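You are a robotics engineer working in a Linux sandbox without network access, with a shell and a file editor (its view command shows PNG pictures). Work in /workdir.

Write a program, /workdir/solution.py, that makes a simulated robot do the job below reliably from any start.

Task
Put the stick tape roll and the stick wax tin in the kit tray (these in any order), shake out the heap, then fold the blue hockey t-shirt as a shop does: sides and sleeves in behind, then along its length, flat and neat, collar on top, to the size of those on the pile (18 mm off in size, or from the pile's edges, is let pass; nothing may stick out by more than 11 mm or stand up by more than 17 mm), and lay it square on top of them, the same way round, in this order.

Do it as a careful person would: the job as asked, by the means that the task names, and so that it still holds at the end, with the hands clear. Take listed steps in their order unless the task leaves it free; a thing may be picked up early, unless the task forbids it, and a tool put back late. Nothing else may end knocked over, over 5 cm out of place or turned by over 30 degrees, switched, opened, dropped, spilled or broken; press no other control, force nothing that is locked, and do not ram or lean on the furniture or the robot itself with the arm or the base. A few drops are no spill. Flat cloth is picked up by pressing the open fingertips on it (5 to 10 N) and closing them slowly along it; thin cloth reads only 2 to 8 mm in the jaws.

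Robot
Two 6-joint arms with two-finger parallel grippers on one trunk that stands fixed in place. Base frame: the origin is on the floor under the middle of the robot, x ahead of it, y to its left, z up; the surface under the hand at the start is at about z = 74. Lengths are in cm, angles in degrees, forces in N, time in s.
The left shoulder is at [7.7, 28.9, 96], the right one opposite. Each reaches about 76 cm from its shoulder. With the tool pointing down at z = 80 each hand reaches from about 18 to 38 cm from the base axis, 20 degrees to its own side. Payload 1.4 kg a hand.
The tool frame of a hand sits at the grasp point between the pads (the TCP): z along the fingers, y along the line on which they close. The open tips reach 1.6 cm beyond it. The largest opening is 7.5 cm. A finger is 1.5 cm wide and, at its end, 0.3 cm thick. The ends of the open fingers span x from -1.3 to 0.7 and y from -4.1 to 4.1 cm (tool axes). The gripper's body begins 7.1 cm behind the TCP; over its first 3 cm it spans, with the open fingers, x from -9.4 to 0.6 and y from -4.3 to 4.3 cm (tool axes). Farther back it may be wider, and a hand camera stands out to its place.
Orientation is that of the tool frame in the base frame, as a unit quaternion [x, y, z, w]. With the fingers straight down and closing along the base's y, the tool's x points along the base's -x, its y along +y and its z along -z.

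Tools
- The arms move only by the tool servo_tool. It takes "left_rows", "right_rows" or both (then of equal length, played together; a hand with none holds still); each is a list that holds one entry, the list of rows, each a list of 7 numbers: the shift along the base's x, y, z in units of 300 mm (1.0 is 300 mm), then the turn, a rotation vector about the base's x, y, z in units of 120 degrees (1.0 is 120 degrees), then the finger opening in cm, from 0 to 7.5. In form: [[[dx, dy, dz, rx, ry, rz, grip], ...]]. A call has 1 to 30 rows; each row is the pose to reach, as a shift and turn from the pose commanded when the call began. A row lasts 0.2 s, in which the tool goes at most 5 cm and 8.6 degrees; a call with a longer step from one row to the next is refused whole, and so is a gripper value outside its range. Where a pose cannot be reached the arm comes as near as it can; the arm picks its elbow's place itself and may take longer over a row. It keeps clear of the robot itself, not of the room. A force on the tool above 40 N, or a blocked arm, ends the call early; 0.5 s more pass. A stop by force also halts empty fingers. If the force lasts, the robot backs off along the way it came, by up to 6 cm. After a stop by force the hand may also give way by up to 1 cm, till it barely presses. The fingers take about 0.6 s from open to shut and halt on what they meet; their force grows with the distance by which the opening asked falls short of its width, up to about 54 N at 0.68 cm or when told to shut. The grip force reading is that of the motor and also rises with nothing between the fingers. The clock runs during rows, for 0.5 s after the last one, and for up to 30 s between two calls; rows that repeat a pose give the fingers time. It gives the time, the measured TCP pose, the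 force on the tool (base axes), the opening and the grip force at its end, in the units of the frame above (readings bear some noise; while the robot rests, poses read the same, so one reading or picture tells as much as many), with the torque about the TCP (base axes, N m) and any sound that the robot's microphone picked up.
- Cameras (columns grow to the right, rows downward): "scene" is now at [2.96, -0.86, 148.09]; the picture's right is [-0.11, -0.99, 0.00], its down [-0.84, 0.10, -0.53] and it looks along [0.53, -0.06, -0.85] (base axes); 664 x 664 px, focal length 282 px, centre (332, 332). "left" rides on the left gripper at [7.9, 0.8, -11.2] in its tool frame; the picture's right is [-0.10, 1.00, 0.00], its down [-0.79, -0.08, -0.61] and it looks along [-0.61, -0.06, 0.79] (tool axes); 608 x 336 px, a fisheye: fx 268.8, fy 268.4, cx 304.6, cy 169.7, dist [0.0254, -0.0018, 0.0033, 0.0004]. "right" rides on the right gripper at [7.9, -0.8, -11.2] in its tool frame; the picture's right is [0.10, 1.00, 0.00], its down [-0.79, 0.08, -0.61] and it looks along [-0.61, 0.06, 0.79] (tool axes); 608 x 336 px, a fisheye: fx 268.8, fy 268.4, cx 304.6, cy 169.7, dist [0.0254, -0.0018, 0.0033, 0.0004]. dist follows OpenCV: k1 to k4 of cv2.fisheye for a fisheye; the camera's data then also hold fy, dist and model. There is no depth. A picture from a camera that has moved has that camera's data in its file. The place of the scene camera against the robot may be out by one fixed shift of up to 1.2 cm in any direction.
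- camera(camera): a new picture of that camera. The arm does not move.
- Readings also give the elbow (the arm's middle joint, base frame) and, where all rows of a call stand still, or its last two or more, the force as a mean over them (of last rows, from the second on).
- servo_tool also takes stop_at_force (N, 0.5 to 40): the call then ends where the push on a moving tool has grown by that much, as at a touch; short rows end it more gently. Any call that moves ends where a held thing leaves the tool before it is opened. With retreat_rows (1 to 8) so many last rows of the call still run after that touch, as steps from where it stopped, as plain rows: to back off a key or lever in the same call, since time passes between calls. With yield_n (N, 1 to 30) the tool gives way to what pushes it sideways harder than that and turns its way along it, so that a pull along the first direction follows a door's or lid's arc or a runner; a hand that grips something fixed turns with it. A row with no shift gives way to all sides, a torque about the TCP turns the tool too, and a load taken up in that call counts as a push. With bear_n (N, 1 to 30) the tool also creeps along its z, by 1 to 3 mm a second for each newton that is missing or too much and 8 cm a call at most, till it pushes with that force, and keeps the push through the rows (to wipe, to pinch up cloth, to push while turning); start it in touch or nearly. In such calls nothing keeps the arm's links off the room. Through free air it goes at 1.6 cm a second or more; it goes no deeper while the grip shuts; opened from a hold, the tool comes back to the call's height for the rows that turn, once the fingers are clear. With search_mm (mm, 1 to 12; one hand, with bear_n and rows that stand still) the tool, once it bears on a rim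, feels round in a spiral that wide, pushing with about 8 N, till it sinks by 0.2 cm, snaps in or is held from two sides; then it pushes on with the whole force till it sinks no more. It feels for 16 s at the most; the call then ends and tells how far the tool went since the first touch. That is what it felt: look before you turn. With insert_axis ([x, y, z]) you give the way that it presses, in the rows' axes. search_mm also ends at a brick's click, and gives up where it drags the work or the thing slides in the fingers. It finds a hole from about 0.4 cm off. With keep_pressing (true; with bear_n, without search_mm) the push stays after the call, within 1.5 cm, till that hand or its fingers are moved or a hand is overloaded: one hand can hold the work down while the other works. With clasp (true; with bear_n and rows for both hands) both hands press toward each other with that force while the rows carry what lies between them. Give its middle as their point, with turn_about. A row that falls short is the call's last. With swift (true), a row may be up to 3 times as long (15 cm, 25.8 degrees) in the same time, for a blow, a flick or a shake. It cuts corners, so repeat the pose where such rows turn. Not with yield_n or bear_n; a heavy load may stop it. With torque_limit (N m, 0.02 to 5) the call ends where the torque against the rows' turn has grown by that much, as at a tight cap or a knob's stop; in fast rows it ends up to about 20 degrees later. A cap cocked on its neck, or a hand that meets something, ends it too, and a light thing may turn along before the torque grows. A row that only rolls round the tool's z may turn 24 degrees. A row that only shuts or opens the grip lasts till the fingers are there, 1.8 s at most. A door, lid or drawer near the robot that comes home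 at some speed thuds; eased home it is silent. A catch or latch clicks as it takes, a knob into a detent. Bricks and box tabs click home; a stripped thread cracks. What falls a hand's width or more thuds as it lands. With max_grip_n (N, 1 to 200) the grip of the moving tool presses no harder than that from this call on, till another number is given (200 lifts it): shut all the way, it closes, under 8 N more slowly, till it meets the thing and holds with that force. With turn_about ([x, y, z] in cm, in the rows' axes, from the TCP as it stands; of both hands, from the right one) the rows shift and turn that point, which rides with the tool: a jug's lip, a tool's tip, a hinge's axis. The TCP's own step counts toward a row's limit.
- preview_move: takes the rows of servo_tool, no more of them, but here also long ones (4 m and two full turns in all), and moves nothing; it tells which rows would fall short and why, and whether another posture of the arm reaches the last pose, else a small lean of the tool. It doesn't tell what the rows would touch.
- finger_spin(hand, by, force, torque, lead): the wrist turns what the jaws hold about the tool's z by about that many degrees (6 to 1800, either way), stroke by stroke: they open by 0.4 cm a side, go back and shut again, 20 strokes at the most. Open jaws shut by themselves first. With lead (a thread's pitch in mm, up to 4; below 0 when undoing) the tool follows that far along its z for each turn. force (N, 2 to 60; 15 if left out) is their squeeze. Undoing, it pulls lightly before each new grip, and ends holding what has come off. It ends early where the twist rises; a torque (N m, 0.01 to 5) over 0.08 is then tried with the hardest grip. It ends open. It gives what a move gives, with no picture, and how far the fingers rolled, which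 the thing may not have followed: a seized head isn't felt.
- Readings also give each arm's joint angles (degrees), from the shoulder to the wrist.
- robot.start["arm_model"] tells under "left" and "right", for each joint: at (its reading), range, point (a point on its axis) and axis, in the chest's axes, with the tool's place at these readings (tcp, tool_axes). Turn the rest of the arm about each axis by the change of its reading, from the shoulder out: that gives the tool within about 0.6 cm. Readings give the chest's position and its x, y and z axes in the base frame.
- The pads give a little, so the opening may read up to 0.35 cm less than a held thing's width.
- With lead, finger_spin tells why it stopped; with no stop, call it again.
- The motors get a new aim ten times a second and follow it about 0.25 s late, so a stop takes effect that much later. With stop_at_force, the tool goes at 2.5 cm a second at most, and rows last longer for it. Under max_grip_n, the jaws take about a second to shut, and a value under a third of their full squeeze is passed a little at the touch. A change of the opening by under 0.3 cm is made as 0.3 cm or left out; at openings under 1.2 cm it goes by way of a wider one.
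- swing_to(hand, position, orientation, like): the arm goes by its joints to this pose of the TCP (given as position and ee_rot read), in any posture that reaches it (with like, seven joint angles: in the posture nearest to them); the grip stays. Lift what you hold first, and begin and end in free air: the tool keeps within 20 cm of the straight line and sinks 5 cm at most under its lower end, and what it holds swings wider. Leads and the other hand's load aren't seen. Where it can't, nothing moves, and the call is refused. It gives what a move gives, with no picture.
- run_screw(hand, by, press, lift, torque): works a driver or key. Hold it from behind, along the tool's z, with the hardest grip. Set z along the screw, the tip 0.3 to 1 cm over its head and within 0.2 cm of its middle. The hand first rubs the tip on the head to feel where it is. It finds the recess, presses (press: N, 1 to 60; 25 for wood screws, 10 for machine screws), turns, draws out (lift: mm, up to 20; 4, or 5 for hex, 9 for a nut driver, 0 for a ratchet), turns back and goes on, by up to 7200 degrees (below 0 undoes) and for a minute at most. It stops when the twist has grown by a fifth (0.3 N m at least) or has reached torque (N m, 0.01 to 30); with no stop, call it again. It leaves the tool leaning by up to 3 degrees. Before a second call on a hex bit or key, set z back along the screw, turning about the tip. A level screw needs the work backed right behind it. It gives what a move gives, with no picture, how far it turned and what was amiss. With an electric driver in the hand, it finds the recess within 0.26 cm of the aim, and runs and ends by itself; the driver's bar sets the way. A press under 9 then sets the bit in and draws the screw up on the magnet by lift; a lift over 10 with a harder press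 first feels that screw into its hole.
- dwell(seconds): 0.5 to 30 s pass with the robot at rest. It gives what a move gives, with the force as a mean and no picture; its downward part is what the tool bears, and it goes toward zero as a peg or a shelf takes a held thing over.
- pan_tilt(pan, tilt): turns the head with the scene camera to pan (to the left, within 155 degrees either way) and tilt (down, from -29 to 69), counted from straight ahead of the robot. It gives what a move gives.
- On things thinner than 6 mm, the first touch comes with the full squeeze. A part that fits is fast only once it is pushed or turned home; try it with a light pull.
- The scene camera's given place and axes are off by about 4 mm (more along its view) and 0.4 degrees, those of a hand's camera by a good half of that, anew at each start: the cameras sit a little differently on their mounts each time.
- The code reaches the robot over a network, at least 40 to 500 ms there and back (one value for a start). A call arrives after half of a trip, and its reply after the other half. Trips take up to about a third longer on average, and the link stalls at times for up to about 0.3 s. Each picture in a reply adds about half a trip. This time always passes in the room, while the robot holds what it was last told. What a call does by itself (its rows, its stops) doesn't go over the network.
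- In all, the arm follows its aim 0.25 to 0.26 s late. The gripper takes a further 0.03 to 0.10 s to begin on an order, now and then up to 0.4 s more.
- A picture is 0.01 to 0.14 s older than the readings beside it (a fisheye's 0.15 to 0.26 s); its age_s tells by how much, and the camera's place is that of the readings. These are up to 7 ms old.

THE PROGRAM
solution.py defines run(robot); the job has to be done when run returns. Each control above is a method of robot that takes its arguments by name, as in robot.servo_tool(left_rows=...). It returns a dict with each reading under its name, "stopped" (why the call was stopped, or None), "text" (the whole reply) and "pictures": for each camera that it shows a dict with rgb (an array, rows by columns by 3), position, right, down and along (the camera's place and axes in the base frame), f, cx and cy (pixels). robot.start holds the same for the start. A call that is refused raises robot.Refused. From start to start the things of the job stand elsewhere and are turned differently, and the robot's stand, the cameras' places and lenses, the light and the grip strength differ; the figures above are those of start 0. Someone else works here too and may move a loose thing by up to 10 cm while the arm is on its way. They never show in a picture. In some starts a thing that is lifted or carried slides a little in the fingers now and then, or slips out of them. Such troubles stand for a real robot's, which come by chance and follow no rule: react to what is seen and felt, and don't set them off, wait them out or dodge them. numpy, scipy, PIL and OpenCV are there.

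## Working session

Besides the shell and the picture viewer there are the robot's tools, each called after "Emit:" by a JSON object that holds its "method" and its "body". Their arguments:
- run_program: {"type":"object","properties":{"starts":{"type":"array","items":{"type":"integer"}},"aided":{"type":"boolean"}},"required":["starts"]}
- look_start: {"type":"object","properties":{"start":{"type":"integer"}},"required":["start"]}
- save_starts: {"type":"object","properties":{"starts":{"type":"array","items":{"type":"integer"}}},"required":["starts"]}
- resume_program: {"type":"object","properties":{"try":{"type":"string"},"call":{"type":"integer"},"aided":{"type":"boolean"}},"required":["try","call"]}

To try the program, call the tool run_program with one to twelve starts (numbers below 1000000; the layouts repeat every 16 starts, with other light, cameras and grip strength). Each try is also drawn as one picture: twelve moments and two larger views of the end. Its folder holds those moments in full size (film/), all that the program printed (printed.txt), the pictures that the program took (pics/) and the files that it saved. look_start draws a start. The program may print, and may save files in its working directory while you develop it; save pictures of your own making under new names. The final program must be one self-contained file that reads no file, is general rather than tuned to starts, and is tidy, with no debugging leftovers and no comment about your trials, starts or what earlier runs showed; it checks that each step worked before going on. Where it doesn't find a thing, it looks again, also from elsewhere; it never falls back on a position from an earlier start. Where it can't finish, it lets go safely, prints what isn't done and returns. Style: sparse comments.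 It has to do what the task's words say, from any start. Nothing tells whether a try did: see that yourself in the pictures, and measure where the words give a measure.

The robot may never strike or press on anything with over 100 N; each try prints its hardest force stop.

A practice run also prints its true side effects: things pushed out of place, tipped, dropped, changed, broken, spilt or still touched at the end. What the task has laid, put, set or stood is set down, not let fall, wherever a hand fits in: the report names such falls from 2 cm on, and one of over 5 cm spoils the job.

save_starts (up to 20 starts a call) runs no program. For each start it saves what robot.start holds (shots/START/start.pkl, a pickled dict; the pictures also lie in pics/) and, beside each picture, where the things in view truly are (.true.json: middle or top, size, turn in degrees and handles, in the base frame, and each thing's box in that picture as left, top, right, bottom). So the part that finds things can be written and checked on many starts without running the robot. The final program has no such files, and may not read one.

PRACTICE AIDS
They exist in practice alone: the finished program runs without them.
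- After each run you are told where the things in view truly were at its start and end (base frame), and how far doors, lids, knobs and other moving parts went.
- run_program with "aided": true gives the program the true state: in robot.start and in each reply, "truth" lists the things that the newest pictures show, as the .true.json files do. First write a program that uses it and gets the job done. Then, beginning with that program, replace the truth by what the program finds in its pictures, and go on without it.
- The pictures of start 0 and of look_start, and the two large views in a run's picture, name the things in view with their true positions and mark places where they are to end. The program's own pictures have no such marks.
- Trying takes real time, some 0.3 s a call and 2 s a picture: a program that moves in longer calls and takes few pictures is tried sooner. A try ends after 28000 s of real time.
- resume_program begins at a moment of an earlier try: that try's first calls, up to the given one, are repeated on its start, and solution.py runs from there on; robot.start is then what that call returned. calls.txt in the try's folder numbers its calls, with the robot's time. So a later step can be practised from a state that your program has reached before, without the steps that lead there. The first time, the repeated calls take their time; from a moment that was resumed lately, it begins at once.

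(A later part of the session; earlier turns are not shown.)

```bash
cd /workdir; cat dev/lib.py; cat dev/moves.py
```

```text
"""Stows the tape roll and the wax tin, opens out and folds the t-shirt, and lays it on the pile."""
import math
import numpy as np
import cv2
from scipy.optimize import least_squares
from scipy.spatial.transform import Rotation as Rot

SIDE = {'left': 1, 'right': -1}
OTHER = {'left': 'right', 'right': 'left'}
TABLE = 74.0
TIP = 1.6
UP = np.array([0.0, 0.0, 1.0])


class Trouble(Exception):
    """A step did not go as planned; the caller looks again."""


# ---------------------------------------------------------------- geometry

def norm(v):
    return np.linalg.norm(v, axis=-1)


def unit(v):
    v = np.asarray(v, float)
    return v / max(norm(v), 1e-9)


def rot(axis, deg):
    return Rot.from_rotvec(unit(axis) * math.radians(deg)).as_matrix()


def heading(v):
    return math.degrees(math.atan2(v[1], v[0]))


def dirv(deg):
    return np.stack([np.cos(np.radians(deg)), np.sin(np.radians(deg))], -1)


def wrap(a, period=360.0):
    return (a + period / 2) % period - period / 2


def beyond(value, limit):
    return np.maximum(value - limit, 0)


def xyz(p, z):
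    p = np.asarray(p, float)
    return np.concatenate([p[..., :2], np.broadcast_to(np.asarray(z, float), p.shape[:-1])[..., None]], -1)


def through(points, step=4.0, n=None):
    """Evenly spaced points along a polyline, without its first."""
    points = np.array(points, float)
    s = np.r_[0, np.cumsum(norm(np.diff(points, axis=0)))]
    n = n or max(1, math.ceil(s[-1] / step))
    return np.stack([np.interp(np.arange(1, n + 1) / n * s[-1], s, c) for c in points.T], 1)


def climb(score, start, spread, levels=5):
    q, step = np.array(start, float), np.array(spread, float)
    best = score(q)
    for _ in range(levels):
        for _ in range(12):
            before = best
            for move in np.concatenate([np.diag(step), -np.diag(step)]):
                value = score(q + move)
                if value > best:
                    q, best = q + move, value
            if best == before:
                break
        step /= 2
    return q, best


class Frame:
    """Axes on the table: a runs along the heading yaw, b to the left of it."""

    def __init__(self, origin, yaw):
        self.o, self.yaw, self.u, self.v = np.array(origin, float)[:2], yaw, dirv(yaw), dirv(yaw + 90)

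    def __call__(self, a, b, height=None):
        p = self.o + np.multiply.outer(a, self.u) + np.multiply.outer(b, self.v)
        return p if height is None else xyz(p, TABLE + height)

    def local(self, p):
        d = np.asarray(p)[..., :2] - self.o
        return np.stack([d @ self.u, d @ self.v], -1)


# ---------------------------------------------------------------- the arms' build

LIMITS = np.array([[-110, 110], [-88, 118], [2, 162], [-88, 88], [2, 178], [-118, 118]], float)
CAMERA = np.array([7.9, 0.0, -11.2])
GIRTH = np.array([6.0, 5.8, 4.6, 4.3, 4.5, 7.3, 4.0, 2.5, 2.0, 2.0, 9.2])


def base_of(hand):
    return np.array([6.0, 30.0 * SIDE[hand]])


def radial(hand, p):
    return heading(np.asarray(p)[:2] - base_of(hand))


def stretch_to(hand, p):
    return norm(np.asarray(p)[..., :2] - base_of(hand))


def tool(yaw, pitch=0.0):
    """Fingers down, facing yaw and closing across it; pitch leans the tips forward."""
    return rot(UP, yaw) @ rot([0, 1, 0], -pitch) @ np.diag([-1.0, 1.0, -1.0])


def yaw_of(R):
    """The heading that the tool would face if it were stood upright."""
    upright = rot(np.cross(R[:, 2], -UP), math.degrees(math.acos(np.clip(-R[2, 2], -1, 1)))) @ R
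    return heading(-upright[:2, 0])


def ik(hand, p, R):
    """Joint angles, and by how much the arm could stretch farther."""
    wrist = np.asarray(p, float) - 4.4 * R[:, 0] - 16.7 * R[:, 2]
    turn = radial(hand, wrist)
    u, n = xyz(dirv(turn), 0), xyz(dirv(turn + 90), 0)
    side = float(np.clip(R[:, 2] @ n, -1, 1))
    d = unit(R[:, 2] - side * n)
    pitch = (math.degrees(math.atan2(d @ u, d[2])) + 60) % 360 - 60
    fore = wrist - 7.35 * d - xyz(base_of(hand), 96)
    r, h = fore @ u - 2.0, fore[2]
    bend = math.acos(np.clip((r * r + h * h - 26.4 ** 2 - 25.22 ** 2) / (2 * 26.4 * 25.22), -1, 1))
    shoulder = math.degrees(math.atan2(r, h) - math.atan2(25.22 * math.sin(bend), 26.4 + 25.22 * math.cos(bend)))
    elbow = math.degrees(bend) + 13.76
    x0 = np.cross(n, d)
    roll = math.degrees(math.atan2(np.cross(x0, R[:, 0]) @ R[:, 2], x0 @ R[:, 0]))
    q = np.array([turn, shoulder, elbow, pitch - shoulder - elbow, 90 + math.degrees(math.asin(side)), roll])
    return q, 51.62 - math.hypot(r, h)


def chain(hand, q):
    """Shoulder, elbow, the two wrist joints, the TCP and the tool's axes."""
    u, n = xyz(dirv(q[0]), 0), xyz(dirv(q[0] + 90), 0)
    upper, fore, d = (math.sin(a) * u + math.cos(a) * UP for a in np.radians([q[1], q[1] + q[2] - 13.76, q[1:4].sum()]))
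    joints = np.cumsum([xyz(base_of(hand), 96) + 2 * u, 26.4 * upper, 25.22 * fore, 7.35 * d], 0)
    z = math.sin(math.radians(q[4])) * d - math.cos(math.radians(q[4])) * n
    x = rot(z, q[5]) @ np.cross(n, d)
    return joints, joints[3] + 16.7 * z + 4.4 * x, np.stack([x, np.cross(z, x), z], 1)


def skeleton(hand, p, R):
    """Centres of the balls, of radius GIRTH, that stand for the arm."""
    q = ik(hand, p, R)[0]
    shoulder, elbow, wrist, roll = chain(hand, q)[0]
    bracket = wrist - 24.5 * rot(xyz(dirv(q[0] + 90), 0), q[1] + q[2]) @ UP
    gripper = p + np.array([[-4.4, 0, -10], [-2.2, 0, -4.5], [0, 0, 0], CAMERA]) @ R.T
    return np.array([shoulder, elbow, (bracket + wrist) / 2, (bracket + 3 * wrist) / 4, wrist, roll, *gripper, bracket])


def gap_between(left, right):
    a, b = skeleton('left', *left[:2]), skeleton('right', *right[:2])
    return float((norm(a[:, None] - b) - GIRTH[:, None] - GIRTH).min())


def margin(hand, p, R):
    """Room left to the joints' ends and to the trunk, in degrees (a centimetre counts as four)."""
    q, slack = ik(hand, p, R)
    wrist, camera = np.abs(p + np.array([[-4.4, 0, -16.7], CAMERA]) @ R.T)
    trunk = min(norm(np.maximum(point - box, 0)) - radius for point, box, radius in
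                ((wrist, (16.5, 41, 99), 7.5), (camera, (9, 36, 100), 2.5), (camera, (16.5, 14, 86), 3.5)))
    return min(4 * slack, 4 * trunk, float(np.minimum(q - LIMITS[:, 0], LIMITS[:, 1] - q).min()))


def tip_pose(hand, tip, R, need=4.0):
    """The tool with its fingertips at tip, leaned for reach or off the trunk by as little as it takes."""
    axis, best = xyz(dirv(radial(hand, tip) - 90), 0), (-1e9, None)
    for off_trunk in range(0, 41, 5) if tip[0] < 34 else (0,):
        for lean in range(0, 96, 2) if stretch_to(hand, tip) > 33 else sorted(range(-40, 70, 2), key=abs):
            R2 = rot([0, 1, 0], off_trunk) @ rot(axis, lean) @ R
            pose = (tip - TIP * R2[:, 2], R2)
            room = margin(hand, *pose)
            if room >= need:
                return pose
            best = max(best, (room, pose), key=lambda b: b[0])
    return best[1]


def facing_within(hand, p, yaw):
    return tool(radial(hand, p) + np.clip(wrap(yaw - radial(hand, p)), -105, 105))


def leaned(hand, p, R, need=3.0):
    return tip_pose(hand, p + TIP * R[:, 2], R, need)[1]


def turn_between(Ra, Rb):
    return Rot.from_matrix(Rb @ Ra.T).as_rotvec()


def blend(a, b, t):
    return (a[0] + (b[0] - a[0]) * t, Rot.from_rotvec(turn_between(a[1], b[1]) * t).as_matrix() @ a[1],
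            a[2] + (b[2] - a[2]) * t)


def steps_needed(a, b, step=4.8, turn=8.3):
    return max(1, math.ceil(norm(b[0] - a[0]) / step), math.ceil(np.degrees(norm(turn_between(a[1], b[1]))) / turn))


def giving_way(hand, p, R, angle):
    """The pose leaned about the fingertips, with the wrist toward the hand's own side."""
    return tip_pose(hand, p + TIP * R[:, 2], rot([1, 0, 0], -SIDE[hand] * angle) @ R, 1.0) if angle > 0 else (p, R)


def kept_apart(rows):
    """Leans both tools wherever the arms would meet."""
    def leaning(i, angle):
        return {h: (*giving_way(h, *rows[h][i][:2], angle), rows[h][i][2]) for h in SIDE}

    n = len(rows['left'])
    need = np.array([next((a for a in range(0, 36, 4) if gap_between(**leaning(i, a)) > 2.2), 36) for i in range(n)])
    need = (need - 5 * np.abs(np.arange(n)[:, None] - np.arange(n))).max(1)
    fixed = [leaning(i, need[i]) for i in range(n)]
    return {h: [f[h] for f in fixed] for h in SIDE}


# ---------------------------------------------------------------- moving

class Arms:
    """Keeps the commanded poses. A row is (TCP, tool axes, opening) in the base frame."""

    def __init__(self, robot):
        self.robot, self.last = robot, robot.start
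        self.cmd = {h: self.pose(h) for h in SIDE}
        self.grip = {h: min(7.5, round(self.width(h), 1)) for h in SIDE}
        self.unsure = {h: True for h in SIDE}
        self.offset = {h: np.zeros(2) for h in SIDE}
        self.floor = {h: 0.3 for h in SIDE}
        self.white = {}
        self.edge, self.end = BOX[0], BOX[3]
        self.tray = self.tray_home = self.pile = self.packet = None

    def pose(self, hand):
        return np.array(self.last[hand + '_position'], float), Rot.from_quat(self.last[hand + '_ee_rot']).as_matrix()

    def pos(self, hand):
        return self.pose(hand)[0]

    def width(self, hand):
        return self.last[hand + '_width']

    def now(self, hand):
        return (*self.cmd[hand], self.grip[hand])

    def tip(self, hand):
        return self.cmd[hand][0] + TIP * self.cmd[hand][1][:, 2]

    def felt_tip(self, hand):
        p, R = self.pose(hand)
        return p + TIP * R[:, 2]

    def play(self, rows, **options):
        """Plays rows (hand -> list) and tells whether they ran to their end."""
        n = max(len(r) for r in rows.values())
        rows = {h: [self.now(h)] + r + r[-1:] * (n - len(r)) for h, r in rows.items()}
        k = 3 if options.get('swift') else 1
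        fine = {h: [] for h in rows}
        for i in range(n):
            m = max(steps_needed(r[i], r[i + 1], 4.8 * k, 8.3 * k) for r in rows.values())
            for h, r in rows.items():
                fine[h] += [blend(r[i], r[i + 1], (j + 1) / m) for j in range(m)]
        total = len(fine[h])
        for i in range(0, total, 30):
            args = {h + '_rows': [[[*((p - self.cmd[h][0]) / 30).tolist(),
                                    *(np.degrees(turn_between(self.cmd[h][1], R)) / 120).tolist(),
                                    float(np.clip(g, 0, 7.5))] for p, R, g in r[i:i + 30]]] for h, r in fine.items()}
            self.last = self.robot.servo_tool(**args, **options)
            cut = bool(self.last['stopped']) or any('out of reach' in key for key in self.last)
            if cut: log('   !', self.last['stopped'], [(k, self.last[k]) for k in self.last if 'out of reach' in k])  # DEV
            for h, r in fine.items():
                p, R, self.grip[h] = r[i:i + 30][-1]
                self.cmd[h] = (np.array(p, float), R)
                if cut:
                    self.cmd[h], self.unsure[h] = self.pose(h), True
                elif 'bear_n' in options:
                    self.cmd[h], self.unsure[h] = (self.pos(h), R), True
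                elif self.unsure[h] and i + 30 >= total and p[2] > TABLE + 6:
                    self.cmd[h], self.unsure[h] = self.pose(h), False
            if cut:
                return False
        return True

    def line(self, hand, p=None, R=None, grip=None, n=1, step=4.5, start=None):
        a = start or self.now(hand)
        b = (a[0] if p is None else np.asarray(p, float), a[1] if R is None else R, a[2] if grip is None else grip)
        n = max(n, steps_needed(a, b, step))
        return [(*blend(a, b, (i + 1) / n)[:2], b[2]) for i in range(n)]

    def move(self, hand, p=None, R=None, grip=None, n=1, **options):
        return self.play({hand: self.line(hand, p, R, grip, n)}, **options)

    def swing(self, hand, start, p, R, grip):
        """Rows that go round the arm's base, by way of its joint angles."""
        qa, qb = ik(hand, *start[:2])[0], ik(hand, p, R)[0]
        ea, eb = start[0] - chain(hand, qa)[1], p - chain(hand, qb)[1]
        way = []
        for t in np.arange(1, 60) / 60:
            _, at, axes = chain(hand, qa + (qb - qa) * t)
            at = at + ea * (1 - t) + eb * t
            way.append((xyz(at, max(at[2], min(start[0][2], p[2]))), axes, grip))
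        way.append((p, R, grip))
        rows = [start]
        for a, b in zip(way, way[1:]):
            if steps_needed(rows[-1], b) > 1:
                rows.append(a)
        return [(at, leaned(hand, at, axes, 1.0), grip) for at, axes, _ in rows[1:]] + way[-1:]

    def route(self, hand, p, R, grip=None, clear=TABLE + 11):
        """Up, across at a safe height, and down to the pose."""
        rows = [self.now(hand)]
        p0, R0, grip0 = rows[0]
        if p0[2] < clear - 1:
            rows += self.line(hand, xyz(p0, clear), leaned(hand, xyz(p0, clear), R0))
        over = xyz(p, max(p[2], clear))
        rows += self.swing(hand, rows[-1], over, leaned(hand, over, R) if p[2] < clear else R, grip0 if grip is None else grip)
        if p[2] < clear:
            rows += self.line(hand, p, R, start=rows[-1], step=3.5)
        return rows[1:]

    def together(self, ways):
        """Plays the hands' rows, holding one back for as long as it takes to keep the arms apart."""
        def delayed(rows):
            late = {h: [self.now(h)] * max(rows * SIDE[h], 0) + ways[h] for h in SIDE}
            n = max(map(len, late.values()))
            return {h: way + way[-1:] * (n - len(way)) for h, way in late.items()}

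        def worth(rows):
            return min(3.0, *map(gap_between, *delayed(rows).values())) - 0.01 * abs(rows)

        return self.play(delayed(max(range(-20, 21, 4), key=worth)) if len(ways) == 2 else ways)

    def travel(self, goals, clear=TABLE + 11):
        if not self.together({h: self.route(h, *goal, clear=clear) for h, goal in goals.items()}):
            raise Trouble('an arm did not get there')

    def aside(self, hand, angle=50):
        return xyz(base_of(hand) + 29 * dirv(angle * SIDE[hand]), 94), tool(angle * SIDE[hand])

    def park(self, *hands, angle=50):
        away = [h for h in hands or SIDE if norm(self.cmd[h][0] - self.aside(h, angle)[0]) > 3]
        if away:
            self.together({h: self.route(h, *self.aside(h, angle)) for h in away})

    def trace(self, hand, tips, R=None):
        """Rows that take the fingertips through tips while the tool turns evenly to R."""
        R0 = self.cmd[hand][1]
        R = tool(yaw_of(R0)) if R is None else R
        here, there = radial(hand, self.cmd[hand][0]), radial(hand, tips[-1])
        yaws = [here + wrap(yaw_of(R0) - here), there + wrap(yaw_of(R) - there)]
        leans = [turn_between(tool(yaw), axes) for yaw, axes in zip(yaws, (R0, R))]
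        rows = []
        for t, tip in zip(np.arange(1, len(tips) + 1) / len(tips), tips):
            lean = Rot.from_rotvec(leans[0] * (1 - t) + leans[1] * t).as_matrix()
            rows.append((*tip_pose(hand, np.asarray(tip, float), lean @ tool(yaws[0] * (1 - t) + yaws[1] * t)), self.grip[hand]))
        return rows

    def glide(self, paths, step=3.5, **options):
        """paths: hand -> (way points of the fingertips, tool axes at the end or None for upright)."""
        ways = {h: [self.tip(h), *points] for h, (points, _) in paths.items()}
        n = max(len(through(way, step)) for way in ways.values())
        rows = {h: self.trace(h, through(ways[h], n=n), R) for h, (_, R) in paths.items()}
        return self.play(kept_apart(rows) if len(rows) == 2 else rows, **options)

    def picture(self, camera):
        reply = self.robot.camera(camera=camera)
        self.truth, self.pic = reply.get('truth'), (camera, reply['pictures'][camera])  # DEV
        return reply['pictures'][camera]

    def scene(self):
        view = View(self.picture('scene'), arms={h: self.pose(h) for h in SIDE}, white=self.white.get('scene'))
        self.white['scene'] = view.white
        return view

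    def close_up(self, hand):
        view = View(self.picture(hand), fingers=(*self.pose(hand), self.width(hand)), white=self.white.get(hand))
        self.white[hand] = view.white
        return view


# ---------------------------------------------------------------- handling cloth

HOVER = 2.8
TRUNK = 17.0
PITCHES = (0, 6, -6, 12, -12, 18, -18, 24, 29, 33, 37, 40, 43)


def can_stand(A, hand, p, R, spare=0.0):
    """Whether the fingertips can come down at p, and spare cm farther out."""
    at = xyz(p + A.offset[hand], TABLE) - TIP * R[:, 2]
    camera = at + R @ CAMERA
    if camera[0] < TRUNK or A.tray and camera[2] < TABLE + 7 and distance_to_box(A.tray, TRAY, camera) < 3.5:
        return False
    return all(margin(hand, at + d, R) >= 2.5 for d in (xyz(spare * dirv(radial(hand, at)), 0), HOVER * UP - [1.4, 0, 0]))


def stance(A, hand, points, yaw, slack=40):
    """Cost and tool axes for the fingertips to stand level at the points, closing across the line of yaw or nearly."""
    points, found = np.reshape(points, (-1, 2)), [(math.inf, None)]
    for off in range(-slack, slack + 1, 10):
        for facing in (yaw + off, yaw + off + 180):
            turned = abs(wrap(facing - radial(hand, points.mean(0))))
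            for pitch, spare in ((pitch, spare) for spare in (2.0, 0.7) for pitch in PITCHES if turned < 112):
                R = tool(facing, pitch)
                if all(can_stand(A, hand, p, R, spare) for p in points):
                    gap = min(gap_between(**{**A.cmd, hand: (xyz(p + A.offset[hand], TABLE) - TIP * R[:, 2], R)}) for p in points)
                    cost = abs(off) * min(1, 45 / slack) ** 2 + 0.8 * abs(pitch) + 0.1 * turned - 15 * spare + 20 * max(3 - gap, 0)
                    found.append((cost, R))
                    break
    return min(found, key=lambda f: f[0])


def pitch_of(R):
    return math.degrees(math.asin(R[:2, 2] @ dirv(yaw_of(R))))


def sight(A, hand, p, mask, height, trust, yoke=None):
    """Learns how far from the scene camera's places the hand finds the cloth, trusting the distance in part.

    Along the straight top of a shoulder, with yoke as the t-shirt's frame, only the seam tells the place."""
    view, s = A.close_up(hand), SIDE[hand]
    shift, misfit = shift_of_outline(view, mask, p, A.offset[hand], height + A.floor[hand])
    if yoke:
        along = dirv(yoke.yaw - s * 63)
        shift = shift + along * (along @ (A.offset[hand] - shift))
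        seam = find_seam(view, Frame(yoke.o + shift, yoke.yaw), s, height + A.floor[hand])
        log('  seam', seam)  # DEV
        shift = shift + along * (seam or 0)
    facing = dirv(yaw_of(A.cmd[hand][1]))
    log('  outline', hand, 'at', p, 'was', A.offset[hand], 'now', shift, 'misfit', misfit, 'pitch', pitch_of(A.cmd[hand][1]), 'yaw', heading(facing))  # DEV
    found = misfit < 0.9 and norm(shift) < 6
    if found:
        A.offset[hand] = shift + facing * (facing @ (A.offset[hand] - shift)) * (1 - trust)
    return found


def touch(A, hand, p, R, opening, mask=None, thick=0.3, force=6, tilt=0, yoke=None):
    """Sets the open fingertips on the cloth at p, the hand's camera correcting the place. Returns where they are."""
    if R is None:
        raise Trouble('the cloth is out of reach')
    base = PILE_TOP if A.pile and distance_to_box(A.pile, PILE, p) < 1 else 0.0
    over = xyz(p + A.offset[hand], TABLE + base + thick + HOVER) - TIP * R[:, 2]
    if norm(over - A.cmd[hand][0]) < 6:
        A.move(hand, over, R, opening, n=2)
    else:
        A.travel({hand: (over, R, opening)}, clear=TABLE + 10 + base + 2 * thick)
    if mask is not None and not sight(A, hand, p, mask, base + thick, np.interp(pitch_of(R), (10, 40), (1, 0.35)), yoke) and thick < 0.5:
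        raise Trouble('the t-shirt is not where it was')
    steeper = (tool(yaw_of(R), pitch) for pitch in np.arange(pitch_of(R), 47, 2))
    R = rot(xyz(dirv(yaw_of(R)), 0), tilt) @ next((R2 for R2 in steeper if can_stand(A, hand, p, R2, 1.2)), R)
    aim = xyz(p + A.offset[hand] - 1.8 * R[:2, 2], TABLE + base + A.floor[hand] + 0.6)
    low = A.tip(hand) + aim - A.felt_tip(hand) - TIP * R[:, 2]
    before = A.last[hand + '_ft_force'][2]
    for again in (False, True):
        rows = A.line(hand, A.cmd[hand][0] + (2.0 + thick) * UP) if again else []
        A.play({hand: rows + [(low + lift * UP, R, opening) for lift in (1.2 + thick, 0.6, 0)]})
        for _ in range(3):
            A.play({hand: [A.now(hand)] * 4}, bear_n=force)
            if A.last[hand + '_ft_force'][2] - before > 0.4 * force:
                break
        A.floor[hand] = float(np.clip(A.felt_tip(hand)[2] - TABLE - base - 0.2, -0.3, 1.2))
        if mask is None or thick > 1.3 or not sight(A, hand, p, mask, base + thick, 0.8, yoke):
            return p
        miss = p + A.offset[hand] - A.felt_tip(hand)[:2]
        state(A, hand, 'touch'); log('    miss', miss, 'along, across', Frame((0, 0), yaw_of(R)).local(miss))  # DEV
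        if again or norm(miss) < 0.9:
            return p - miss
        low = low + xyz(miss, 0)


def holds(A, hand):
    return A.grip[hand] == 0 and 0.03 < A.width(hand) < 2.5


def pinch(A, hand, p, yaw, inward, mask, opening=2.8, thick=0.3, least=0.15, slack=40, yoke=None):
    """Pinches the cloth at p; after a miss, farther in, wider and tilted. Returns the point that the inner finger took."""
    usual = A.offset[hand]
    for force, tilt, enough in ((6, 0, least), (8, 5, least), (8, -5, least / 2), (10, 0, 0)):
        R = stance(A, hand, p, yaw, slack)[1]
        taken = touch(A, hand, p, R, opening, mask, thick, force, tilt, yoke)
        at, R = A.cmd[hand]
        openings = [*np.arange(opening - 0.6, 1.25, -0.6), 0, 0]
        A.play({hand: [(at + 0.02 * (-1) ** i * UP, R, g) for i, g in enumerate(openings)]}, bear_n=force)
        state(A, hand, 'shut')  # DEV
        at = A.cmd[hand][0]
        for lift in (0.0, 0.5, 1.0):
            if A.width(hand) > 0.03 and (A.last[hand + '_grasp_force'] < 30 or A.width(hand) > 1.5):
                A.move(hand, at + lift * UP, grip=0, n=3)
                state(A, hand, 'wait')  # DEV
        state(A, hand, 'closed' if holds(A, hand) and A.width(hand) >= enough else f'MISS{tilt}')  # DEV
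        if holds(A, hand) and A.width(hand) >= enough:
            A.offset[hand] = (A.offset[hand] + usual) / 2
            return taken + R[:2, 1] * np.sign(R[:2, 1] @ inward) * opening / 2
        A.move(hand, grip=opening)
        p, opening = p + inward, min(opening + 0.4, 7.5)
    raise Trouble('the cloth does not come up in the fingers')


def make_way(A, hand, shift=(0, 0)):
    """Raises what the hand holds a little and leans the wrist out of the other arm's way."""
    p, R = A.cmd[hand]
    A.move(hand, *giving_way(hand, p + xyz(shift, 2.0), tool(yaw_of(R)), 28), n=3)


def check_hold(A, hands):
    if not all(holds(A, h) for h in hands):
        raise Trouble('the cloth has slipped from the fingers')


def carry(A, paths, step=3.5, **options):
    for _ in range(3):
        whole = A.glide(paths, step, **options)
        check_hold(A, paths)
        if whole or max(norm(A.felt_tip(h) - points[-1]) for h, (points, _) in paths.items()) < 3.5:
            return
        if 'force' in str(A.last['stopped']):
            break
        paths = {h: ([p for p in points if norm(p - points[-1]) <= norm(A.tip(h) - points[-1])], R) for h, (points, R) in paths.items()}
    raise Trouble('the move with the cloth was cut short')


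def nudge(A, shifts, step=1.5):
    carry(A, {h: ([A.tip(h) + shift], A.cmd[h][1]) for h, shift in shifts.items()}, step)


def to_height(A, hand, height):
    return UP * (TABLE + A.floor[hand] + height - A.felt_tip(hand)[2])


def let_go(A, onward, opening=2.5):
    """Opens, strokes on along the given shifts to uncurl the cloth's end, and lifts."""
    rows = {}
    for h, shift in onward.items():
        tip, R = A.tip(h), A.cmd[h][1]
        way = [tip + xyz(shift, 0) * k + UP * z for k, z in ((0.5, 0.1), (1, 0.4), (1.2, 3), (1.2, 7))]
        rows[h] = [(*A.cmd[h], opening)] + [(*tip_pose(h, p, R, 1.0), opening) for p in way]
    A.play(kept_apart(rows) if len(rows) == 2 else rows)


def set_down(A, hands, height=3.0):
    if hands:
        A.glide({h: ([A.tip(h) + UP * min(to_height(A, h, height)[2], -0.1)], A.cmd[h][1]) for h in hands})
        let_go(A, {h: (0, 0) for h in hands}, 4.0)


def slide(A, start, end):
    """Presses on the folded cloth at start and draws it over the table."""
    options = {h: stance(A, h, [start, *through([start, end], n=3)], heading(end - start), 30) for h in SIDE}
    hand = min(options, key=lambda h: options[h][0])
    touch(A, hand, start, options[hand][1], 7.0, force=4)
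    at, R = A.cmd[hand]
    A.play({hand: [(at + xyz(p - start, 0), R, 7.0) for p in through([start, end + 1.5 * unit(end - start)], 1.8)]}, bear_n=4)
    state(A, hand, 'slid'); log('    wanted', end + A.offset[hand])  # DEV
    A.play({hand: [(*tip_pose(hand, A.tip(hand) + z * UP, A.cmd[hand][1], 1.0), 7.0) for z in (2, 6)]})
```

```bash
cd /workdir; cat dev/heap.py
```

```text
# ---------------------------------------------------------------- shaking out

MIDLINE = -2.0
SLEEVES = (1, 2)


def shake(A, hands):
    A.play({h: [(A.cmd[h][0] - 9 * k * UP, A.cmd[h][1], 0) for k in (1, 1, 0, 0, 1, 1, 0, 0, 0, 0)] for h in hands}, swift=True)
    check_hold(A, hands)


def rising(start, top):
    return [xyz((start + top) / 2, 0.25 * start[2] + 0.75 * top[2]), top]


def draw_out(A, hand, height=14):
    """Lifts the t-shirt in one hand, shakes it, and trails it over the table toward that hand's own side."""
    top = np.array([max(A.edge + 12, 37), -17 * SIDE[hand], TABLE + 60])
    end = top + (-1, SIDE[hand] * (50 - 0.5 * (height - 14)), height - 60)
    A.park(OTHER[hand])
    carry(A, {hand: (rising(A.tip(hand), top), tool(radial(hand, top)))}, 4.5)
    shake(A, [hand])
    carry(A, {hand: (rising(top, end), tool(radial(hand, end)))}, 4.0)


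def take_corner(A, hand, mask, corner, opening=3.4, thick=0.6):
    inward = inward_at(mask, corner)
    return pinch(A, hand, corner + (1.0 + 0.4 * opening) * inward, heading(inward), inward, mask, opening, thick, slack=90)


def reaches(A, hand, mask, corner):
    p = corner + 2.4 * inward_at(mask, corner)
    return p[0] > A.edge + 1 and not crowding((A.tray, A.pile), p, 3) and stance(A, hand, p, radial(hand, p), 30)[1] is not None


def take_tail(A, hand):
    """The end that the other hand has trailed is the corner of the t-shirt farthest from its hold."""
    mask, hold = A.scene().cloth(), A.felt_tip(OTHER[hand])[:2]
    corners = sorted(corners_of(mask), key=lambda p: -norm(p - hold))
    tail = next((p for p in corners[:3] if norm(p - hold) > 15 and reaches(A, hand, mask, p)), None)
    facts(A, 'streak'); log('  tail', hand, tail, np.array(corners[:3]).ravel())  # DEV
    if tail is None:
        raise Trouble('no corner has come out')
    take_corner(A, hand, mask, tail)


def abreast(span, way, twist=0):
    """Paths for hands that stay span apart. way: (x, height)."""
    return {h: ([np.array([x, MIDLINE + s * span / 2, TABLE + z]) for x, z in way], tool(s * twist)) for h, s in SIDE.items()}


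def stretch(A):
    """Raises the t-shirt between the hands, draws it taut and shakes it. Returns the hands' distance."""
    place = [(50, 44)]
    least = min(44, norm(A.felt_tip('left') - A.felt_tip('right')) - 1)
    carry(A, {h: (rising(A.tip(h), p), R) for h, ((p,), R) in abreast(least, place).items()}, 4.0)
    A.glide(abreast(62, place), 1.0, stop_at_force=9)
    span = float(norm(A.felt_tip('left') - A.felt_tip('right')))
    log('TAUT', span, bool(A.last['stopped']), A.width('left'), A.width('right'))  # DEV
    carry(A, abreast(span - 4, place))
    shake(A, SIDE)
    facts(A, 'taut', True)  # DEV
    return span


def hang_anew(A, hand, height=22):
    """One hand keeps its hold, and the other takes the corner that then hangs lowest. Returns that other hand."""
    set_down(A, [h for h in SIDE if h != hand and holds(A, h)], 44)
    draw_out(A, hand, height)
    take_tail(A, OTHER[hand])
    return OTHER[hand]


def take_two_corners(A, mask):
    """Lifts the heap by its rim, and works from there to one corner and on to another."""
    centre = GRID[mask].mean(0)
    rim = sorted([*corners_of(mask), *to_base(max(contours(mask), key=len)[::20, 0])], key=lambda p: -norm(p - centre))
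    hand, p = next(((h, p) for p in rim for h in sorted(SIDE, key=lambda h: stretch_to(h, p)) if reaches(A, h, mask, p)), (None, None))
    if hand is None:
        raise Trouble('the t-shirt is out of reach')
    take_corner(A, hand, mask, p, 4.5, 1.5)
    hang_anew(A, hand, 14)
    set_down(A, [hand], 6)
    return hang_anew(A, OTHER[hand])


def shift_for(hand, p):
    """How far the t-shirt has to be drawn toward the hand's side for it to reach p."""
    return next((d for d in range(0, 30, 2) if stretch_to(hand, p + [-0.25 * d, SIDE[hand] * d]) < 62), 30)


def next_corner(A, view):
    """The hand that is to change its hold, the place of its next corner, and whether the print is up if that is the second sleeve.

    Held by a sleeve and the opposite hem corner, the t-shirt shows its other sleeve, and which side is up."""
    mask = view.cloth()
    printed = print_area(view, mask) > 8
    misfit, held, corners = fit_halves(mask, view.plan('seen', TABLE + 0.6), *(A.felt_tip(h)[:2] - A.offset[h] for h in SIDE))
    facts(A, 'across'); log('ACROSS misfit', misfit, 'print', print_area(view, mask), 'held', np.ravel(held), [(p.round().tolist(), round(float(c), 1)) for p, c in corners], 'hands', *(A.felt_tip(h)[:2] - A.offset[h] for h in SIDE))  # DEV
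    options = []
    if misfit < 2.4:
        at = {h: next((k for k in range(4) if norm(CORNERS[k] - p) < 7), None) for h, p in zip(SIDE, held)}
        if None not in at.values() and abs(at['left'] - at['right']) == 2:
            hand = next(h for h in SIDE if (at[h] in SLEEVES) == printed)
            return hand, next(corners[k][0] for k in SLEEVES if k not in at.values()), 'print' if printed else 'back'
        for hand, kept in zip(SIDE, held[::-1]):
            for k, (p, clear) in enumerate(corners):
                j, shift = at[OTHER[hand]], shift_for(hand, p)
                if clear > 2.5 and k not in at.values() and shift <= 22:
                    worth = 0 if j is None else 100 + 10 * (k not in SLEEVES) if abs(j - k) == 2 else 50
                    options.append((worth + norm(CORNERS[k] - kept) / 10 - 0.3 * shift + 0.3 * min(clear, 10), hand, p))
    if options:
        worth, hand, p = max(options, key=lambda o: o[0])
        return hand, p, 'diagonal' if worth > 80 else 'corner'
    p = max(corners_of(mask), key=lambda p: p[0])
    return min(SIDE, key=lambda h: stretch_to(h, p)), p, 'corner'


def change_hold(A, hand, p):
    """The hand lets go and takes the corner at p."""
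    shift = min(shift_for(hand, p), 22)
    move = np.array([max(-0.25 * shift, 23 - A.tip(hand)[0]), SIDE[hand] * shift, 0])
    if shift:
        nudge(A, {h: move for h in SIDE}, 3.0)
    set_down(A, [hand])
    A.park(hand)
    mask, p = A.scene().cloth(), p + 0.7 * move[:2]
    options = [q for q in corners_of(mask)[:7] if reaches(A, hand, mask, q)]
    facts(A, 'change'); log('CHANGE', hand, 'shift', shift, p, np.ravel(options))  # DEV
    if not options:
        raise Trouble('no corner has come out')
    take_corner(A, hand, mask, min(enumerate(options), key=lambda o: norm(o[1] - p) + 0.7 * o[0])[1], 3.0, 0.4)


def lay_doubled(A, hand):
    """Changes holds till the t-shirt lies doubled with the back of its yoke up. Returns the yoke's frame."""
    x = max(A.edge + 3, 30)
    for _ in range(10):
        span, prospect = stretch(A), None
        if span > 43:
            carry(A, abreast(span - 2, [(72, 42), (70, 34), (x + 6, 8), (x, 3.5)]), 4.0)
            hand, p, prospect = next_corner(A, A.scene())
            log('CHOICE', hand, p, prospect)  # DEV
            if prospect == 'back':
                return free_yoke(A, OTHER[hand], p)
            change_hold(A, hand, p)
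        if prospect != 'diagonal':
            hand = hang_anew(A, hand)
    raise Trouble('the shoulders do not come out')


def free_yoke(A, hand, far_tip):
    """The hand draws its sleeve off the shoulder, and both let go."""
    s = SIDE[hand]
    nudge(A, {hand: np.array([-7.0, s * 1.0, 1.0]), OTHER[hand]: np.array([-2.0, s * 1.0, 0])}, 2.5)
    let_go(A, {h: (0, 0) for h in SIDE}, 4.0)
    A.park()
    return Frame(Frame(far_tip, s * 40)(-38.6, s * 27.4), s * 40)


def spread(A, view, mask, F):
    """Shakes the t-shirt by its shoulders, hangs it over the table's edge, and draws it up onto its print."""
    holds_at = {h: F(43.8, s * 14.6) for h, s in SIDE.items()}
    for h in sorted(SIDE, key=lambda h: holds_at[h][0]):
        pinch(A, h, holds_at[h], F.yaw, -dirv(F.yaw + SIDE[h] * 27), mask, 3.0, 0.4, 0.08, yoke=F)
        log('HELD', h, F.local(A.felt_tip(h)[:2] - A.offset[h]), yaw_of(A.cmd[h][1]) - F.yaw)  # DEV
    G, x = Frame((max(A.edge - 2, 22.5), MIDLINE), 0), max(A.edge - 5, 21)
    span, end = 28.2, G.o[0] + 44.5
    for twist in (42, 70):
        carry(A, {h: (rising(A.tip(h), p), R) for h, ((p,), R) in abreast(span, [(44, 50)], twist).items()}, 4.5)
        shake(A, SIDE)
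        facts(A, 'hung', True)  # DEV
        carry(A, abreast(span, [(x + 2, 48), (x, 42), (x, 18.5), (A.edge + 6, 3.5)], twist), 4.5)
        carry(A, abreast(span, [(end, 2.3)], 42), 3.0)
        mask = A.scene().cloth(0.4)
        G = fit_body(mask, G, ~overhang(A))[0]
        shown = min(sleeve_end(mask, G, s)[1] for s in SIDE.values())
        facts(A, 'laid'); state(A, 'left', 'laid'); state(A, 'right', 'laid'); log('LAID', twist, G.o, G.yaw, [sleeve_end(mask, G, s)[1] for s in SIDE.values()])  # DEV
        if shown > 2.0:
            break
    COUNT['laid'] = COUNT.get('laid', 0) + 1  # DEV
    if shown > 3.0:
        carry(A, abreast(span, [(end, 6.5), (end - 1.5, 2.3), (end, 2.1)], 42), 1.5)
        facts(A, 'hopped', True)  # DEV
    let_go(A, {h: (1.5, 0) for h in SIDE})
    return G


def draw_apart(A, F, places):
    """Draws the two held points to their places on the open t-shirt."""
    ends = {h: F(a, SIDE[h] * (b + 0.5), A.floor[h] + 1.8) + xyz(A.offset[h], 0) for h, (a, b) in places.items()}
    nudge(A, {h: to_height(A, h, 1.8) for h in SIDE})
    A.glide({h: ([ends[h]], A.cmd[h][1]) for h in SIDE}, 1.0, stop_at_force=16)
    facts(A, 'apart', True); state(A, 'left', 'apart'); state(A, 'right', 'apart')  # DEV
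    let_go(A, {h: 2.0 * s * F.v for h, s in SIDE.items()})
    return F


def tug_sleeves(A, view, mask, F):
    for h, s in SIDE.items():
        take_corner(A, h, mask, sleeve_end(mask, F, s)[0], 2.8, 0.4)
    return draw_apart(A, F, {h: (37.6, 25.4) for h in SIDE})


def tug_hem(A, view, mask, F):
    places = {}
    for h, s in SIDE.items():
        H = fit_part(mask, F, (6, s * 18))
        pinch(A, h, hem_hold(A, H, s), F.yaw + s * 25, 0.2 * F.u - 0.8 * s * F.v, mask, slack=50)
        places[h] = np.abs(H.local(A.felt_tip(h)[:2] - A.offset[h]))
    return draw_apart(A, F, places)


def lay_again(A, view, mask, F):
    """Takes the t-shirt, which lies open but not flat, by a sleeve and the opposite hem corner."""
    if clear_tray(A):
        return F
    hand = max(SIDE, key=lambda h: sleeve_end(mask, F, SIDE[h])[1])
    s = SIDE[hand]
    take_corner(A, hand, mask, sleeve_end(mask, F, s)[0], 3.0, 0.4)
    pinch(A, OTHER[hand], hem_hold(A, fit_part(mask, F, (6, -s * 18)), -s), F.yaw - s * 25, 0.2 * F.u + 0.8 * s * F.v, mask, slack=50)
    return lay_doubled(A, hand)


def shake_out(A, view, mask, _):
    if clear_tray(A):
        return None
    return lay_doubled(A, take_two_corners(A, mask))


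def recover(A):
    """Gets whatever the hands still hold back onto the table."""
    holding = [h for h in SIDE if holds(A, h)]
    empty = [h for h in SIDE if h not in holding]
    if any(A.felt_tip(h)[2] > TABLE + 15 or A.felt_tip(h)[0] < A.edge for h in holding):
        empty, holding = empty + holding[1:], holding[:1]
        A.play({h: [(*A.cmd[h], 4.0)] * 2 for h in empty})
        try:
            draw_out(A, holding[0])
        except Trouble:
            pass
    set_down(A, holding)
    A.play({h: [(*A.cmd[h], 4.0)] for h in SIDE})
```

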